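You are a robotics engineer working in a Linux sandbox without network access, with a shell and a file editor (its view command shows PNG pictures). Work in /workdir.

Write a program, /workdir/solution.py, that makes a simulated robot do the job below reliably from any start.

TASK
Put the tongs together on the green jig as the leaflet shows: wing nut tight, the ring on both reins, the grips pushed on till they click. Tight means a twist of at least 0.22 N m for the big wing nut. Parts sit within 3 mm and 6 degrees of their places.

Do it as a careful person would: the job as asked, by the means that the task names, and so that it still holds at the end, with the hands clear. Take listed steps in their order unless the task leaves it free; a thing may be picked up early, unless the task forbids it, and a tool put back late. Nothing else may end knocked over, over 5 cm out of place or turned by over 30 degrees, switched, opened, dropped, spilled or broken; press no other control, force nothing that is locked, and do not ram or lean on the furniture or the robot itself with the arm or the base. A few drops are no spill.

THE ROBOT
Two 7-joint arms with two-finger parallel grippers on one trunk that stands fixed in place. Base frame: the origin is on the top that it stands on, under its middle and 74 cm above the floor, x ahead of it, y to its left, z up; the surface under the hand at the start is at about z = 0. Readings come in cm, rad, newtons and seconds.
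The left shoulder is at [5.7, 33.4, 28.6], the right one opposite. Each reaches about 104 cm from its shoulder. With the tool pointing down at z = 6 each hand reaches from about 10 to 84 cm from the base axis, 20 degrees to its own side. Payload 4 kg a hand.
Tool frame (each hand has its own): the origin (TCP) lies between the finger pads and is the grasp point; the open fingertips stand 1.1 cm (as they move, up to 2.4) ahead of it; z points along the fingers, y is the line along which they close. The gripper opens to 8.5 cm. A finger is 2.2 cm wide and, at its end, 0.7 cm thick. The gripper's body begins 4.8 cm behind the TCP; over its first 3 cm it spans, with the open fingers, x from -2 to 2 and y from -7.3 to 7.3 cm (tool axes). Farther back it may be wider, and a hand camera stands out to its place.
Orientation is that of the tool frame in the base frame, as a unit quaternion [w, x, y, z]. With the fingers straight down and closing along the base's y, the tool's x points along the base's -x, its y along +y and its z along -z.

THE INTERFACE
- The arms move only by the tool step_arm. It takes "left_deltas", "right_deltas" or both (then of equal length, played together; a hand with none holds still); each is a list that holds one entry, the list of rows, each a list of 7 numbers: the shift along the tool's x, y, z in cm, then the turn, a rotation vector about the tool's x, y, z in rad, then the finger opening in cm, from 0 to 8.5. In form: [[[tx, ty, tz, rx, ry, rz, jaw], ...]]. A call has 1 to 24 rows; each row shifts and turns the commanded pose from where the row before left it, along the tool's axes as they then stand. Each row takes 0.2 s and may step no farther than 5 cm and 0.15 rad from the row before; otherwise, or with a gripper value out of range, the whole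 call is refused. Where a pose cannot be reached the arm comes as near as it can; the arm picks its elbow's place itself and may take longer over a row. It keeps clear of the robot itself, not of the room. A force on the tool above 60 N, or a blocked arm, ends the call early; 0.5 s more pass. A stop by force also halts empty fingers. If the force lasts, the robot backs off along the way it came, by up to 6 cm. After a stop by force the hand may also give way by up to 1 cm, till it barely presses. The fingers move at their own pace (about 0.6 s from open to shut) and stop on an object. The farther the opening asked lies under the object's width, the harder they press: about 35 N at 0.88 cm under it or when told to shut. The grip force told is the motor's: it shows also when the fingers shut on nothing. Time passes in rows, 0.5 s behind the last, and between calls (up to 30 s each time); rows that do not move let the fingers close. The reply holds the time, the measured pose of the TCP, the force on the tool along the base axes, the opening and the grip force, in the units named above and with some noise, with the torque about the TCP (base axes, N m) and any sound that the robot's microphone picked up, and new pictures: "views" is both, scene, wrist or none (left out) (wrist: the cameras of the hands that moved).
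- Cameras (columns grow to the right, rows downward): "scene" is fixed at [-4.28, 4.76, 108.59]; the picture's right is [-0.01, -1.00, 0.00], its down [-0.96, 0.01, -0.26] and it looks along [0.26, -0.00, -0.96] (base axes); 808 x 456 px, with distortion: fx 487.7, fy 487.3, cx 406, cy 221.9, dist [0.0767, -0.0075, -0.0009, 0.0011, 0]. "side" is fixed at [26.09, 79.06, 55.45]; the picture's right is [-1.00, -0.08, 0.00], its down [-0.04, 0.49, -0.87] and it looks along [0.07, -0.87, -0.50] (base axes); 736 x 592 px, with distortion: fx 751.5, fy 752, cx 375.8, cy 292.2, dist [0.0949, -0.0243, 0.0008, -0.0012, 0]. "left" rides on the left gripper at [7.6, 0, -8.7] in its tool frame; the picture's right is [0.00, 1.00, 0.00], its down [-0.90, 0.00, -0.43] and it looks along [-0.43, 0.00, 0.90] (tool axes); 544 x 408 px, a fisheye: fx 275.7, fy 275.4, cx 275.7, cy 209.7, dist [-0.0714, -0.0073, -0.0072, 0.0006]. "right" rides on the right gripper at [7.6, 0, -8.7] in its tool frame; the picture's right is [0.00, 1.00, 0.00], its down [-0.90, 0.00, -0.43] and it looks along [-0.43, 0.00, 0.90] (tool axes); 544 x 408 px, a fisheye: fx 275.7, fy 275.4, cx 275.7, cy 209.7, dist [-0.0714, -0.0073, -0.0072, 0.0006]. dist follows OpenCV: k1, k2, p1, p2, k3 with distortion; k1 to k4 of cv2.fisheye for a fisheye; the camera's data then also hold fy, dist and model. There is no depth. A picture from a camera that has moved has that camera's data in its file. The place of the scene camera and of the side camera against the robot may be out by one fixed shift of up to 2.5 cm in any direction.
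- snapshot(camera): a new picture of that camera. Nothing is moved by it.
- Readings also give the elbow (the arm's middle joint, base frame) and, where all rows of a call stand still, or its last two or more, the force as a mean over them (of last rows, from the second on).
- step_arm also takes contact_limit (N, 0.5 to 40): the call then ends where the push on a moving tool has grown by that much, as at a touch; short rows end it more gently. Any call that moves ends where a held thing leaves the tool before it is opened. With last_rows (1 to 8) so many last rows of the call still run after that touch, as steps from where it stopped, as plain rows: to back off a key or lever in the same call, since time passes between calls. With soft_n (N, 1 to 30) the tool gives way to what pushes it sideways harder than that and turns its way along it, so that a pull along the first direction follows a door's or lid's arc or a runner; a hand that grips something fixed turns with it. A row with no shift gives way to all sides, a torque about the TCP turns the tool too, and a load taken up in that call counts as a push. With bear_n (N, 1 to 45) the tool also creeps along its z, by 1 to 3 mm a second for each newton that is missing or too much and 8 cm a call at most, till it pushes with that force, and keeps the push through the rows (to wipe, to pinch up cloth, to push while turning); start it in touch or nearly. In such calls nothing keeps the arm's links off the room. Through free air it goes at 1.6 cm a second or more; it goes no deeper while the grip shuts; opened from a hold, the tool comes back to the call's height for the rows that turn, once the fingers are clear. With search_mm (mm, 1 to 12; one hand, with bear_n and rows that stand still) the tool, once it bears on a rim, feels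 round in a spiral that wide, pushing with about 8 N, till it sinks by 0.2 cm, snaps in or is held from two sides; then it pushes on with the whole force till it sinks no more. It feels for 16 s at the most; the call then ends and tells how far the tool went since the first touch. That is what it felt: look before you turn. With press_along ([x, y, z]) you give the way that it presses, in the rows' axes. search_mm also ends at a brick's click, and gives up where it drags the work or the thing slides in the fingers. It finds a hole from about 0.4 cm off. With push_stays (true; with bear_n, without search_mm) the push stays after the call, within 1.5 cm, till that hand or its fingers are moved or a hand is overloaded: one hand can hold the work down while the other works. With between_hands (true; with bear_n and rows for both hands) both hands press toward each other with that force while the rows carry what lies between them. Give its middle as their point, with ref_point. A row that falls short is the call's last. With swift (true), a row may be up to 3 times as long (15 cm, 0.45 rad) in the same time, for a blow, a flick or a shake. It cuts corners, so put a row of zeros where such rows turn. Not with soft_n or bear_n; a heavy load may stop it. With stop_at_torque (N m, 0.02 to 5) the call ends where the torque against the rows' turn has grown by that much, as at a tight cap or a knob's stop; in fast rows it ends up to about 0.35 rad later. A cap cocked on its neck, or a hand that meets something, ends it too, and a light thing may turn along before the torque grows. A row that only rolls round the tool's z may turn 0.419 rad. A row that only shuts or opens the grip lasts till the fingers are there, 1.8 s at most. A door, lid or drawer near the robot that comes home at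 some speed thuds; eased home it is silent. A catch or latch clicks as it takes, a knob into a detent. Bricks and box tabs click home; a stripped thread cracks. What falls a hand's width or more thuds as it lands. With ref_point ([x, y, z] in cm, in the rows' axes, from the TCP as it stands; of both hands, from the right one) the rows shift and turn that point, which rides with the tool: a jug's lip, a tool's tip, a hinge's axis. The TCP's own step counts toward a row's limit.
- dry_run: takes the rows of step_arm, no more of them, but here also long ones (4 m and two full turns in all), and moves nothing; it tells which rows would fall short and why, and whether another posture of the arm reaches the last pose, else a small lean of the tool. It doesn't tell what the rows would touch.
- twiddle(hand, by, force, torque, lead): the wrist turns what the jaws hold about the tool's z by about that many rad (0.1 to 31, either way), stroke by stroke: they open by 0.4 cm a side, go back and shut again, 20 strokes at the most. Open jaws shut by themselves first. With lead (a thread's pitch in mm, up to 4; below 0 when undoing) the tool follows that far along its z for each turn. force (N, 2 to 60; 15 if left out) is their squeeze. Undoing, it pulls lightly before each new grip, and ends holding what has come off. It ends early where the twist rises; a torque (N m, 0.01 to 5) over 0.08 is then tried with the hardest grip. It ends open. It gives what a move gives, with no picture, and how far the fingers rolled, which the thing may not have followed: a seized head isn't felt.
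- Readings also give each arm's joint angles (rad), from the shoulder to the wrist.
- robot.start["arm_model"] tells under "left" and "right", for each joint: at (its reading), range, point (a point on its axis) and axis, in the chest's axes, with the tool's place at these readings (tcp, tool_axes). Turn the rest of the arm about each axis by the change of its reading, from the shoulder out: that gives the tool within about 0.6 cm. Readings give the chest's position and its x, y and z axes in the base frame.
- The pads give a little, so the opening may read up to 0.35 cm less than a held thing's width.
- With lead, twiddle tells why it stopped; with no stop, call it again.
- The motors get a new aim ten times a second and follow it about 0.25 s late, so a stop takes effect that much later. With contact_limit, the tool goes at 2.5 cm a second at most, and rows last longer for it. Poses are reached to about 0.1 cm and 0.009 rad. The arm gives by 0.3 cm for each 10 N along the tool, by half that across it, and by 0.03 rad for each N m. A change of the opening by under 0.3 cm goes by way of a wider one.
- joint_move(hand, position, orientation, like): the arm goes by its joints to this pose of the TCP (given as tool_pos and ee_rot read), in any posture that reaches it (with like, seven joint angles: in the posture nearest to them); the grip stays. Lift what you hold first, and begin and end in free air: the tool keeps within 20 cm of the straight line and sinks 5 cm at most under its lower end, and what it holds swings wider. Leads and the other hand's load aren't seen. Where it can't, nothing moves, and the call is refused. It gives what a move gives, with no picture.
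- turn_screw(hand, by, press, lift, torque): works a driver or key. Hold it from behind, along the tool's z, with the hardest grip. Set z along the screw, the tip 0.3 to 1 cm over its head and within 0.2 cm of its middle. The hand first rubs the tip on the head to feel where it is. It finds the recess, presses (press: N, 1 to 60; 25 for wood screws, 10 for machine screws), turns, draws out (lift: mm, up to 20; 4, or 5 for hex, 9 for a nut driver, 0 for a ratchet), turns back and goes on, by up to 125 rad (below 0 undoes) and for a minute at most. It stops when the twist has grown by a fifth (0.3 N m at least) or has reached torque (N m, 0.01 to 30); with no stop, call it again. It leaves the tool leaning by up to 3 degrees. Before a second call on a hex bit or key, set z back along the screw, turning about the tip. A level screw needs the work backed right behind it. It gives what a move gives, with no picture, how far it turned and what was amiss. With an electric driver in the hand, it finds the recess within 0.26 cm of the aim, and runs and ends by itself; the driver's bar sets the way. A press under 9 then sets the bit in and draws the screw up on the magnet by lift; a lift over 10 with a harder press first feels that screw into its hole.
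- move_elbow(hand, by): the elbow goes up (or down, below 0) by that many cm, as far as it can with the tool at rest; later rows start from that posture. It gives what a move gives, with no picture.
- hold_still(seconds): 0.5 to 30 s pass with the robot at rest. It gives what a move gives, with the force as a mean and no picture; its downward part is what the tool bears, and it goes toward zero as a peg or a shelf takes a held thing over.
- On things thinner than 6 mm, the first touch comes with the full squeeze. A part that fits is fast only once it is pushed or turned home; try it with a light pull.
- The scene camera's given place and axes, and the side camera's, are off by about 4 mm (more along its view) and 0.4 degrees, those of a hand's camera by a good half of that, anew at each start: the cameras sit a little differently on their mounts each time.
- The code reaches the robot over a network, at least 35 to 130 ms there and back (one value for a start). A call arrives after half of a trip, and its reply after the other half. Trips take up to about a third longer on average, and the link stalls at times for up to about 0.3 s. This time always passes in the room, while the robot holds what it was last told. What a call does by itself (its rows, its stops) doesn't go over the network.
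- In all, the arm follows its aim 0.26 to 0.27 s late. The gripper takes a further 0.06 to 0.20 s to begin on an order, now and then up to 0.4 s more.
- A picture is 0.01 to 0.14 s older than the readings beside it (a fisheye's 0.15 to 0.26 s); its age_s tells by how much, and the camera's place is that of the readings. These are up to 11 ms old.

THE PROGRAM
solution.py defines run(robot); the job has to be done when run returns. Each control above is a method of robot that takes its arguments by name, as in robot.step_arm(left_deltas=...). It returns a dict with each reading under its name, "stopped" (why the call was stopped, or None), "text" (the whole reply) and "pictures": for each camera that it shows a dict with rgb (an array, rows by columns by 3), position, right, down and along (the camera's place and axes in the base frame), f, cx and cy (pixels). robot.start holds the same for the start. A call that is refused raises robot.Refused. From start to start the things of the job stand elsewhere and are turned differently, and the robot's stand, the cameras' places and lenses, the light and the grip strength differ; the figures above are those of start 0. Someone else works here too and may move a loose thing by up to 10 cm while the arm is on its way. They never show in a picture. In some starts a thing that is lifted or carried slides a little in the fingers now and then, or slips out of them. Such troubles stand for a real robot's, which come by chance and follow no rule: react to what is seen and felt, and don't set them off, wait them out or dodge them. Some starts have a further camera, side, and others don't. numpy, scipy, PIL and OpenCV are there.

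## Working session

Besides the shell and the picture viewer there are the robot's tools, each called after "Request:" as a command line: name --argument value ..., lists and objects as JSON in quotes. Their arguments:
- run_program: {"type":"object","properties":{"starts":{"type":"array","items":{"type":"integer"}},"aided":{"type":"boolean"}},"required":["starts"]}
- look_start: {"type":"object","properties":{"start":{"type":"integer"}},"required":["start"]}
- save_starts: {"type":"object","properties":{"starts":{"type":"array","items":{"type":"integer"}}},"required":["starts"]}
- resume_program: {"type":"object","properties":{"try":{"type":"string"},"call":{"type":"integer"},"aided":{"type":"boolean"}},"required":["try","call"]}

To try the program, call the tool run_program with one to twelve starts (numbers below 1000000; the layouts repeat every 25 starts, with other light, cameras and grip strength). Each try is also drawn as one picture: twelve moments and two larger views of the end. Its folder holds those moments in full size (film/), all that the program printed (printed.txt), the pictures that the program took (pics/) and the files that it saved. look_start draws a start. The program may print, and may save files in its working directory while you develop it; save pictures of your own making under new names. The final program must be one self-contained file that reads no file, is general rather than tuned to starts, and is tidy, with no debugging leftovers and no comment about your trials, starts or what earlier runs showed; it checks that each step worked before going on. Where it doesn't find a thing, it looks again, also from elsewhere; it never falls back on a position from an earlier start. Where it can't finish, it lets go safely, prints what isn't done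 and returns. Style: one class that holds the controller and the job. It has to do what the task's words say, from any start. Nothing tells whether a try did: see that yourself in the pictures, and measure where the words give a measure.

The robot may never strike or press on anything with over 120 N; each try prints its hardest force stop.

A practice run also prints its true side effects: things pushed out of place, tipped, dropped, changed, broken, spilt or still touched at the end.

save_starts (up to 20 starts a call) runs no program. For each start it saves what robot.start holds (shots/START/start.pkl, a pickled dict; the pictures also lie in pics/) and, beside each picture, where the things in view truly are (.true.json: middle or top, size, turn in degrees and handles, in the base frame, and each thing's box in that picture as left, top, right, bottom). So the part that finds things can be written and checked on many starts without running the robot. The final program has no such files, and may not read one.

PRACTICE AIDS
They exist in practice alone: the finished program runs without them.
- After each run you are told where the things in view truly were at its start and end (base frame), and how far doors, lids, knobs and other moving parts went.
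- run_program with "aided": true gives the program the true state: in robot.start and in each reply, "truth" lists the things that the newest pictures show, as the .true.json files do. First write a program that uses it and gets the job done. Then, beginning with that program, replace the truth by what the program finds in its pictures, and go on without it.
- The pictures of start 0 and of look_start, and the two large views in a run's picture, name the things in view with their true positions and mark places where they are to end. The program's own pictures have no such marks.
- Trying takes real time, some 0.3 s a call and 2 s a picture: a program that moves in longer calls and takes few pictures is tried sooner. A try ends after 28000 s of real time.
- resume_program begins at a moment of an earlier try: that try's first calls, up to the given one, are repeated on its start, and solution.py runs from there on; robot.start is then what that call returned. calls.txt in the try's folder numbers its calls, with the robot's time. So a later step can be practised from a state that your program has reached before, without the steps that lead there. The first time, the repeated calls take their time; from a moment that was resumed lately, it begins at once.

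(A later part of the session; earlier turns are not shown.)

Request:
run_program --starts '[52,53,54,56,59,60,61,62]' --aided true

```text
start 52: the program ran to its end; ended at 556 s after 155 calls; force stops 0; side effects: none; picture: runs/045_start52/film.png
truly, at the start (base frame, cm): pivot bolt middle [37.2, 20.5, 2.2], turned 15.0 degrees; grooved tong half middle [16.8, 6.5, 2.6], turned -155.0 degrees; brass washer middle [35.1, 33.2, 2.3], turned -116.0 degrees; grooved tong half middle [22.1, 4.7, 2.6], turned 87.0 degrees; steel washer middle [32.5, 27.8, 2.3], turned -116.0 degrees; rein ring middle [37.7, 13.6, 1.0], turned -170.0 degrees; big wing nut middle [34.9, -22.1, 1.1], turned -93.0 degrees; wooden grip middle [17.1, -38.4, 1.1], turned -60.0 degrees; wooden grip middle [40.1, -34.1, 1.1], turned -76.0 degrees; leaflet middle [62.0, -1.2, 13.3], turned -98.0 degrees; peg board middle [33.8, 30.5, 1.4], turned -116.0 degrees; tong rest middle [20.0, 7.1, 1.1], turned -109.0 degrees
truly, at the end (base frame, cm): pivot bolt middle [34.5, 4.0, 5.5], turned 4.0 degrees; grooved tong half middle [33.9, -4.2, 5.1], turned -87.0 degrees; brass washer middle [39.1, 23.5, 0.1], turned -138.0 degrees; grooved tong half middle [22.1, 4.7, 2.6], turned 5.0 degrees; steel washer middle [32.5, 27.8, 2.3], turned -116.0 degrees; rein ring middle [37.7, 13.6, 1.0], turned -170.0 degrees; big wing nut middle [34.9, -22.1, 1.1], turned -93.0 degrees; wooden grip middle [17.1, -38.4, 1.1], turned -60.0 degrees; wooden grip middle [40.1, -34.1, 1.1], turned -76.0 degrees; peg board middle [33.8, 30.5, 1.4], turned -116.0 degrees; tong rest middle [20.0, 7.1, 1.1], turned -109.0 degrees; leaflet middle [62.0, -1.2, 13.3], turned -98.0 degrees
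Trying again: the lower half has left the fingers (laid down).
Trying again: the brass washer has left the fingers (laid down).
Trying again: the fingers do not hold the brass washer as planned.
Trying again: the fingers do not hold the brass washer as planned.
Trying again: the fingers do not hold the brass washer as planned.
Trying again: the fingers do not hold the brass washer as planned.
ABORTED

start 53: the program ran to its end; ended at 2296 s after 479 calls; force stops 0; side effects: none; picture: runs/045_start53/film.png
truly, at the start (base frame, cm): pivot bolt middle [43.5, -6.7, 2.2], turned -135.0 degrees; grooved tong half middle [16.3, -5.3, 2.6], turned -115.0 degrees; brass washer middle [24.8, 26.4, 2.3], turned -56.0 degrees; grooved tong half middle [21.5, -3.2, 2.6], turned 128.0 degrees; steel washer middle [28.2, 21.4, 2.3], turned -56.0 degrees; rein ring middle [30.8, 34.8, 1.0], turned -91.0 degrees; big wing nut middle [35.5, -16.3, 1.1], turned 53.0 degrees; wooden grip middle [28.6, -37.9, 1.1], turned -118.0 degrees; wooden grip middle [28.4, -25.8, 1.1], turned -88.0 degrees; leaflet middle [56.5, -1.7, 13.3], turned -90.0 degrees; peg board middle [26.5, 23.9, 1.4], turned -56.0 degrees
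truly, at the end (base frame, cm): pivot bolt middle [34.6, 9.1, 5.5], turned -90.0 degrees; grooved tong half middle [34.0, 0.9, 5.1], turned -96.0 degrees; brass washer middle [34.6, 9.1, 5.0], turned -82.0 degrees; grooved tong half middle [35.1, 1.0, 5.1], turned 85.0 degrees; steel washer middle [34.5, 9.1, 6.2], turned -92.0 degrees; rein ring middle [30.8, 34.8, 1.0], turned -91.0 degrees; big wing nut middle [35.5, -16.3, 1.1], turned 53.0 degrees; wooden grip middle [28.6, -37.9, 1.1], turned -118.0 degrees; wooden grip middle [28.4, -25.8, 1.1], turned -88.0 degrees; peg board middle [26.5, 23.9, 1.4], turned -56.0 degrees; tong rest middle [18.3, -2.8, 1.1], turned -68.0 degrees; leaflet middle [56.5, -1.7, 13.3], turned -90.0 degrees
Trying again: the lower half has left the fingers (laid down).
Trying again: the brass washer has left the fingers (laid down).
Trying again: the upper half has left the fingers (laid down).
Trying again: the upper half cannot be made out.
Trying again: the right hand has no free way.
Trying again: the right hand has no free way.
Trying again: the upper half has left the fingers.
Trying again: the steel washer has left the fingers (laid down).
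Trying again: the steel washer has left the fingers.
Trying again: the right hand did not get where it was sent (stopped in row 2 (right hand): the held thing left the tool; the commanded pose is now the measured one).
Trying again: the steel washer has left the fingers.
Trying again: the steel washer has left the fingers.
Trying again: the steel washer has left the fingers.
ABORTED

start 54: the program ran to its end; ended at 2242 s after 386 calls; force stops 1, the hardest at 60 N; side effects: none; picture: runs/045_start54/film.png
truly, at the start (base frame, cm): pivot bolt middle [25.7, 31.7, 2.2], turned -155.0 degrees; grooved tong half middle [19.0, -12.8, 2.6], turned -128.0 degrees; brass washer middle [34.5, 21.5, 2.3], turned -120.0 degrees; grooved tong half middle [24.5, -11.9, 2.6], turned 115.0 degrees; steel washer middle [31.5, 16.3, 2.3], turned -120.0 degrees; rein ring middle [16.6, 12.8, 1.0], turned 109.0 degrees; big wing nut middle [34.3, -27.4, 1.1], turned -148.0 degrees; wooden grip middle [20.2, -46.0, 1.1], turned -115.0 degrees; wooden grip middle [36.8, -46.5, 1.1], turned -96.0 degrees; peg board middle [33.0, 18.9, 1.4], turned -120.0 degrees; leaflet middle [62.3, -8.5, 13.3], turned -105.0 degrees; tong rest middle [21.5, -10.7, 1.1], turned -81.0 degrees
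truly, at the end (base frame, cm): pivot bolt middle [34.5, -1.0, 5.5], turned 180.0 degrees; grooved tong half middle [33.8, -9.1, 5.1], turned -78.0 degrees; brass washer middle [34.9, 5.4, 6.1], turned -146.0 degrees; grooved tong half middle [27.9, -9.6, 2.1], turned 12.0 degrees; steel washer middle [34.4, -1.1, 5.1], turned -155.0 degrees; rein ring middle [16.6, 12.8, 1.0], turned 109.0 degrees; big wing nut middle [34.3, -27.4, 1.1], turned -148.0 degrees; wooden grip middle [20.2, -46.0, 1.1], turned -115.0 degrees; wooden grip middle [36.8, -46.5, 1.1], turned -96.0 degrees; tong rest middle [20.8, -11.0, 1.1], turned -78.0 degrees; peg board middle [33.0, 18.9, 1.4], turned -120.0 degrees; leaflet middle [62.3, -8.5, 13.3], turned -105.0 degrees
Trying again: the lower half has left the fingers (laid down).
Trying again: the brass washer has left the fingers (laid down).
Trying again: the brass washer cannot be made out.
Trying again: the brass washer is no longer where it was.
Trying again: the upper half has left the fingers (laid down).
Trying again: the upper half cannot be made out.
Trying again: the right hand did not get where it was sent (stopped in row 2 (right hand): the force on the tool passed its limit at 60 N (the readings are from after the stop); the commanded pose is now the measured one).
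Trying again: there is no way to take the upper half.
ABORTED

start 56: the program ran to its end; ended at 650 s after 163 calls; force stops 0; side effects: tong pegs is still touched; picture: runs/045_start56/film.png
truly, at the start (base frame, cm): pivot bolt middle [42.3, 27.1, 2.2], turned -7.0 degrees; grooved tong half middle [19.7, -11.9, 2.6], turned -149.0 degrees; brass washer middle [23.5, 22.0, 2.3], turned -85.0 degrees; grooved tong half middle [25.2, -12.4, 2.6], turned 89.0 degrees; steel washer middle [24.1, 16.0, 2.3], turned -85.0 degrees; rein ring middle [39.0, 32.0, 1.0], turned -70.0 degrees; big wing nut middle [43.4, -0.1, 1.1], turned -17.0 degrees; wooden grip middle [25.8, -35.6, 1.1], turned -60.0 degrees; wooden grip middle [47.9, -31.8, 1.1], turned -93.0 degrees; leaflet middle [61.9, -7.8, 13.3], turned -92.0 degrees; tong rest middle [22.6, -10.5, 1.1], turned -94.0 degrees; peg board middle [23.8, 19.0, 1.4], turned -85.0 degrees
truly, at the end (base frame, cm): pivot bolt middle [34.5, 3.9, 5.5], turned -1.0 degrees; grooved tong half middle [33.9, -4.2, 5.1], turned -95.0 degrees; brass washer middle [20.3, 21.9, 1.3], turned -90.0 degrees; grooved tong half middle [25.2, -12.4, 2.6], turned 26.0 degrees; steel washer middle [23.1, 16.8, 2.3], turned -90.0 degrees; rein ring middle [39.0, 32.0, 1.0], turned -70.0 degrees; big wing nut middle [43.4, -0.1, 1.1], turned -17.0 degrees; wooden grip middle [25.8, -35.6, 1.1], turned -60.0 degrees; wooden grip middle [47.9, -31.8, 1.1], turned -93.0 degrees; peg board middle [22.9, 19.7, 1.4], turned -85.0 degrees; tong rest middle [22.6, -10.5, 1.1], turned -94.0 degrees
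Trying again: the lower half has left the fingers (laid down).
Trying again: the brass washer has left the fingers (laid down).
Trying again: the fingers do not hold the brass washer as planned.
Trying again: the fingers do not hold the brass washer as planned.
Trying again: the fingers do not hold the brass washer as planned.
Trying again: the fingers do not hold the brass washer as planned.
ABORTED

start 59: the program ran to its end; ended at 557 s after 156 calls; force stops 0; side effects: none; picture: runs/045_start59/film.png
truly, at the start (base frame, cm): pivot bolt middle [44.7, 6.8, 2.2], turned 1.0 degrees; grooved tong half middle [12.9, 1.7, 2.6], turned -128.0 degrees; brass washer middle [37.4, 33.1, 2.3], turned -58.0 degrees; grooved tong half middle [18.4, 2.5, 2.6], turned 114.0 degrees; steel washer middle [40.6, 28.0, 2.3], turned -58.0 degrees; rein ring middle [28.7, 17.4, 1.0], turned -33.0 degrees; big wing nut middle [44.2, -11.9, 1.1], turned 45.0 degrees; wooden grip middle [24.3, -36.6, 1.1], turned -120.0 degrees; wooden grip middle [38.2, -29.2, 1.1], turned -82.0 degrees; leaflet middle [60.9, -1.3, 13.3], turned -88.0 degrees; peg board middle [39.0, 30.5, 1.4], turned -58.0 degrees
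truly, at the end (base frame, cm): pivot bolt middle [34.5, 4.0, 5.5], turned 0.0 degrees; grooved tong half middle [33.9, -4.2, 5.1], turned -94.0 degrees; brass washer middle [40.9, 17.6, 0.1], turned -99.0 degrees; grooved tong half middle [18.4, 2.5, 2.6], turned 33.0 degrees; steel washer middle [40.6, 28.0, 2.3], turned -58.0 degrees; rein ring middle [28.7, 17.4, 1.0], turned -33.0 degrees; big wing nut middle [44.2, -11.9, 1.1], turned 45.0 degrees; wooden grip middle [24.3, -36.6, 1.1], turned -120.0 degrees; wooden grip middle [38.2, -29.2, 1.1], turned -82.0 degrees; peg board middle [39.0, 30.5, 1.4], turned -58.0 degrees; leaflet middle [60.9, -1.3, 13.3], turned -88.0 degrees; tong rest middle [15.4, 3.7, 1.1], turned -81.0 degrees
Trying again: the lower half has left the fingers (laid down).
Trying again: the brass washer has left the fingers (laid down).
Trying again: the fingers do not hold the brass washer as planned.
Trying again: the fingers do not hold the brass washer as planned.
Trying again: the fingers do not hold the brass washer as planned.
Trying again: the fingers do not hold the brass washer as planned.
ABORTED

start 60: the program ran to its end; ended at 559 s after 155 calls; force stops 0; side effects: none; picture: runs/045_start60/film.png
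truly, at the start (base frame, cm): pivot bolt middle [52.9, 30.9, 2.2], turned 120.0 degrees; grooved tong half middle [24.2, 1.9, 2.6], turned -143.0 degrees; brass washer middle [42.6, 28.1, 2.3], turned -117.0 degrees; grooved tong half middle [29.7, 1.3, 2.6], turned 99.0 degrees; steel washer middle [39.9, 22.8, 2.3], turned -117.0 degrees; rein ring middle [32.4, 24.1, 1.0], turned 161.0 degrees; big wing nut middle [20.9, -21.6, 1.1], turned -109.0 degrees; wooden grip middle [32.7, -23.4, 1.1], turned -102.0 degrees; wooden grip middle [45.3, -28.8, 1.1], turned -122.0 degrees; leaflet middle [68.2, 6.5, 13.3], turned -97.0 degrees; peg board middle [41.3, 25.4, 1.4], turned -117.0 degrees; tong rest middle [27.1, 3.3, 1.1], turned -96.0 degrees
truly, at the end (base frame, cm): pivot bolt middle [39.5, 9.1, 5.5], turned 90.0 degrees; grooved tong half middle [38.9, 0.9, 5.1], turned -82.0 degrees; brass washer middle [49.3, 26.9, 0.1], turned -72.0 degrees; grooved tong half middle [29.7, 1.3, 2.6], turned 19.0 degrees; steel washer middle [39.9, 22.8, 2.3], turned -117.0 degrees; rein ring middle [32.4, 24.1, 1.0], turned 161.0 degrees; big wing nut middle [20.9, -21.6, 1.1], turned -109.0 degrees; wooden grip middle [32.7, -23.4, 1.1], turned -102.0 degrees; wooden grip middle [45.3, -28.8, 1.1], turned -122.0 degrees; peg board middle [41.3, 25.4, 1.4], turned -117.0 degrees; leaflet middle [68.2, 6.5, 13.3], turned -97.0 degrees; tong rest middle [27.1, 3.3, 1.1], turned -96.0 degrees
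Trying again: the lower half has left the fingers (laid down).
Trying again: the brass washer has left the fingers (laid down).
Trying again: the fingers do not hold the brass washer as planned.
Trying again: the fingers do not hold the brass washer as planned.
Trying again: the fingers do not hold the brass washer as planned.
Trying again: the fingers do not hold the brass washer as planned.
ABORTED

start 61: the program ran to its end; ended at 546 s after 128 calls; force stops 0; side effects: none; picture: runs/045_start61/film.png
truly, at the start (base frame, cm): pivot bolt middle [13.1, 13.9, 2.2], turned 87.0 degrees; grooved tong half middle [23.0, 9.5, 2.6], turned -127.0 degrees; brass washer middle [40.1, 31.2, 2.3], turned -51.0 degrees; grooved tong half middle [28.6, 10.4, 2.6], turned 115.0 degrees; steel washer middle [43.8, 26.6, 2.3], turned -51.0 degrees; rein ring middle [22.5, 36.9, 1.0], turned -89.0 degrees; big wing nut middle [21.5, -13.7, 1.1], turned 129.0 degrees; wooden grip middle [32.2, -32.8, 1.1], turned -118.0 degrees; wooden grip middle [40.2, -32.8, 1.1], turned -109.0 degrees; peg board middle [41.9, 28.9, 1.4], turned -51.0 degrees; leaflet middle [62.0, -6.8, 13.3], turned -83.0 degrees; tong rest middle [25.5, 11.5, 1.1], turned -80.0 degrees
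truly, at the end (base frame, cm): pivot bolt middle [39.5, 13.9, 5.5], turned 90.0 degrees; grooved tong half middle [38.9, 5.7, 5.1], turned -94.0 degrees; brass washer middle [43.2, 21.5, 0.1], turned -86.0 degrees; grooved tong half middle [28.6, 10.4, 2.6], turned 33.0 degrees; steel washer middle [43.8, 26.6, 2.3], turned -51.0 degrees; rein ring middle [22.5, 36.9, 1.0], turned -89.0 degrees; big wing nut middle [21.5, -13.7, 1.1], turned 129.0 degrees; wooden grip middle [32.2, -32.8, 1.1], turned -118.0 degrees; wooden grip middle [40.2, -32.8, 1.1], turned -109.0 degrees; peg board middle [41.9, 28.9, 1.4], turned -51.0 degrees; tong rest middle [25.5, 11.5, 1.1], turned -80.0 degrees; leaflet middle [62.0, -6.8, 13.3], turned -83.0 degrees
Trying again: the lower half has left the fingers (laid down).
Trying again: the brass washer has left the fingers (laid down).
Trying again: there is no way to take the brass washer.
Trying again: there is no way to take the brass washer.
Trying again: there is no way to take the brass washer.
Trying again: there is no way to take the brass washer.
ABORTED

start 62: the program ran to its end; ended at 710 s after 103 calls; force stops 0; side effects: none; picture: runs/045_start62/film.png
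truly, at the start (base frame, cm): pivot bolt middle [22.0, 24.3, 2.2], turned 160.0 degrees; grooved tong half middle [18.0, -8.2, 2.6], turned -116.0 degrees; brass washer middle [36.4, 36.0, 2.3], turned -92.0 degrees; grooved tong half middle [23.2, -6.2, 2.6], turned 127.0 degrees; steel washer middle [36.2, 30.0, 2.3], turned -92.0 degrees; rein ring middle [15.7, 20.8, 1.0], turned 29.0 degrees; big wing nut middle [22.5, -32.7, 1.1], turned 44.0 degrees; wooden grip middle [30.8, -43.7, 1.1], turned -91.0 degrees; wooden grip middle [45.1, -43.2, 1.1], turned -124.0 degrees; leaflet middle [59.2, 6.4, 13.3], turned -104.0 degrees; peg board middle [36.3, 33.0, 1.4], turned -92.0 degrees; tong rest middle [20.0, -5.7, 1.1], turned -69.0 degrees
truly, at the end (base frame, cm): pivot bolt middle [39.5, 4.0, 5.5], turned -180.0 degrees; grooved tong half middle [25.8, -8.2, 2.3], turned 177.0 degrees; brass washer middle [36.4, 36.0, 2.3], turned -92.0 degrees; grooved tong half middle [23.2, -6.2, 2.6], turned 27.0 degrees; steel washer middle [36.2, 30.0, 2.3], turned -92.0 degrees; rein ring middle [15.7, 20.8, 1.0], turned 29.0 degrees; big wing nut middle [22.5, -32.7, 1.1], turned 44.0 degrees; wooden grip middle [30.8, -43.7, 1.1], turned -91.0 degrees; wooden grip middle [45.1, -43.2, 1.1], turned -124.0 degrees; tong rest middle [20.0, -5.7, 1.1], turned -69.0 degrees; peg board middle [36.3, 33.0, 1.4], turned -92.0 degrees; leaflet middle [59.2, 6.4, 13.3], turned -104.0 degrees
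Trying again: the lower half has left the fingers (laid down).
Trying again: there is no way to take the lower half.
Trying again: there is no way to take the lower half.
Trying again: there is no way to take the lower half.
Trying again: there is no way to take the lower half.
ABORTED
```

```bash
cd /workdir; wc -l src/*.py; ls runs | tail -20; cat dev/build.sh
```

```text
  370 src/a_head.py
   98 src/a_tables.py
  203 src/b_arm.py
  293 src/c_see.py
  140 src/d_plan.py
  280 src/e_job.py
 1384 total
044_start25
044_start27
044_start28
044_start29
044_start31
044_start34
044_start35
044_start36
044_start37
044_start38
044_start39
044_start50
045_start52
045_start53
045_start54
045_start56
045_start59
045_start60
045_start61
045_start62
#!/bin/bash
# build.sh [final] | [RUN CALL [experiment.py]] | [- - experiment.py]
cd /workdir/src; cat $(cat order) > ../solution.py
if [ "$1" != final ]; then
  echo; echo "_RESUME = '$1', '$2'" >> ../solution.py; cat ../dev/debug.py >> ../solution.py; [ -n "$3" ] && cat "$3" >> ../solution.py
fi
python3 -m py_compile ../solution.py && wc -l ../solution.py
```

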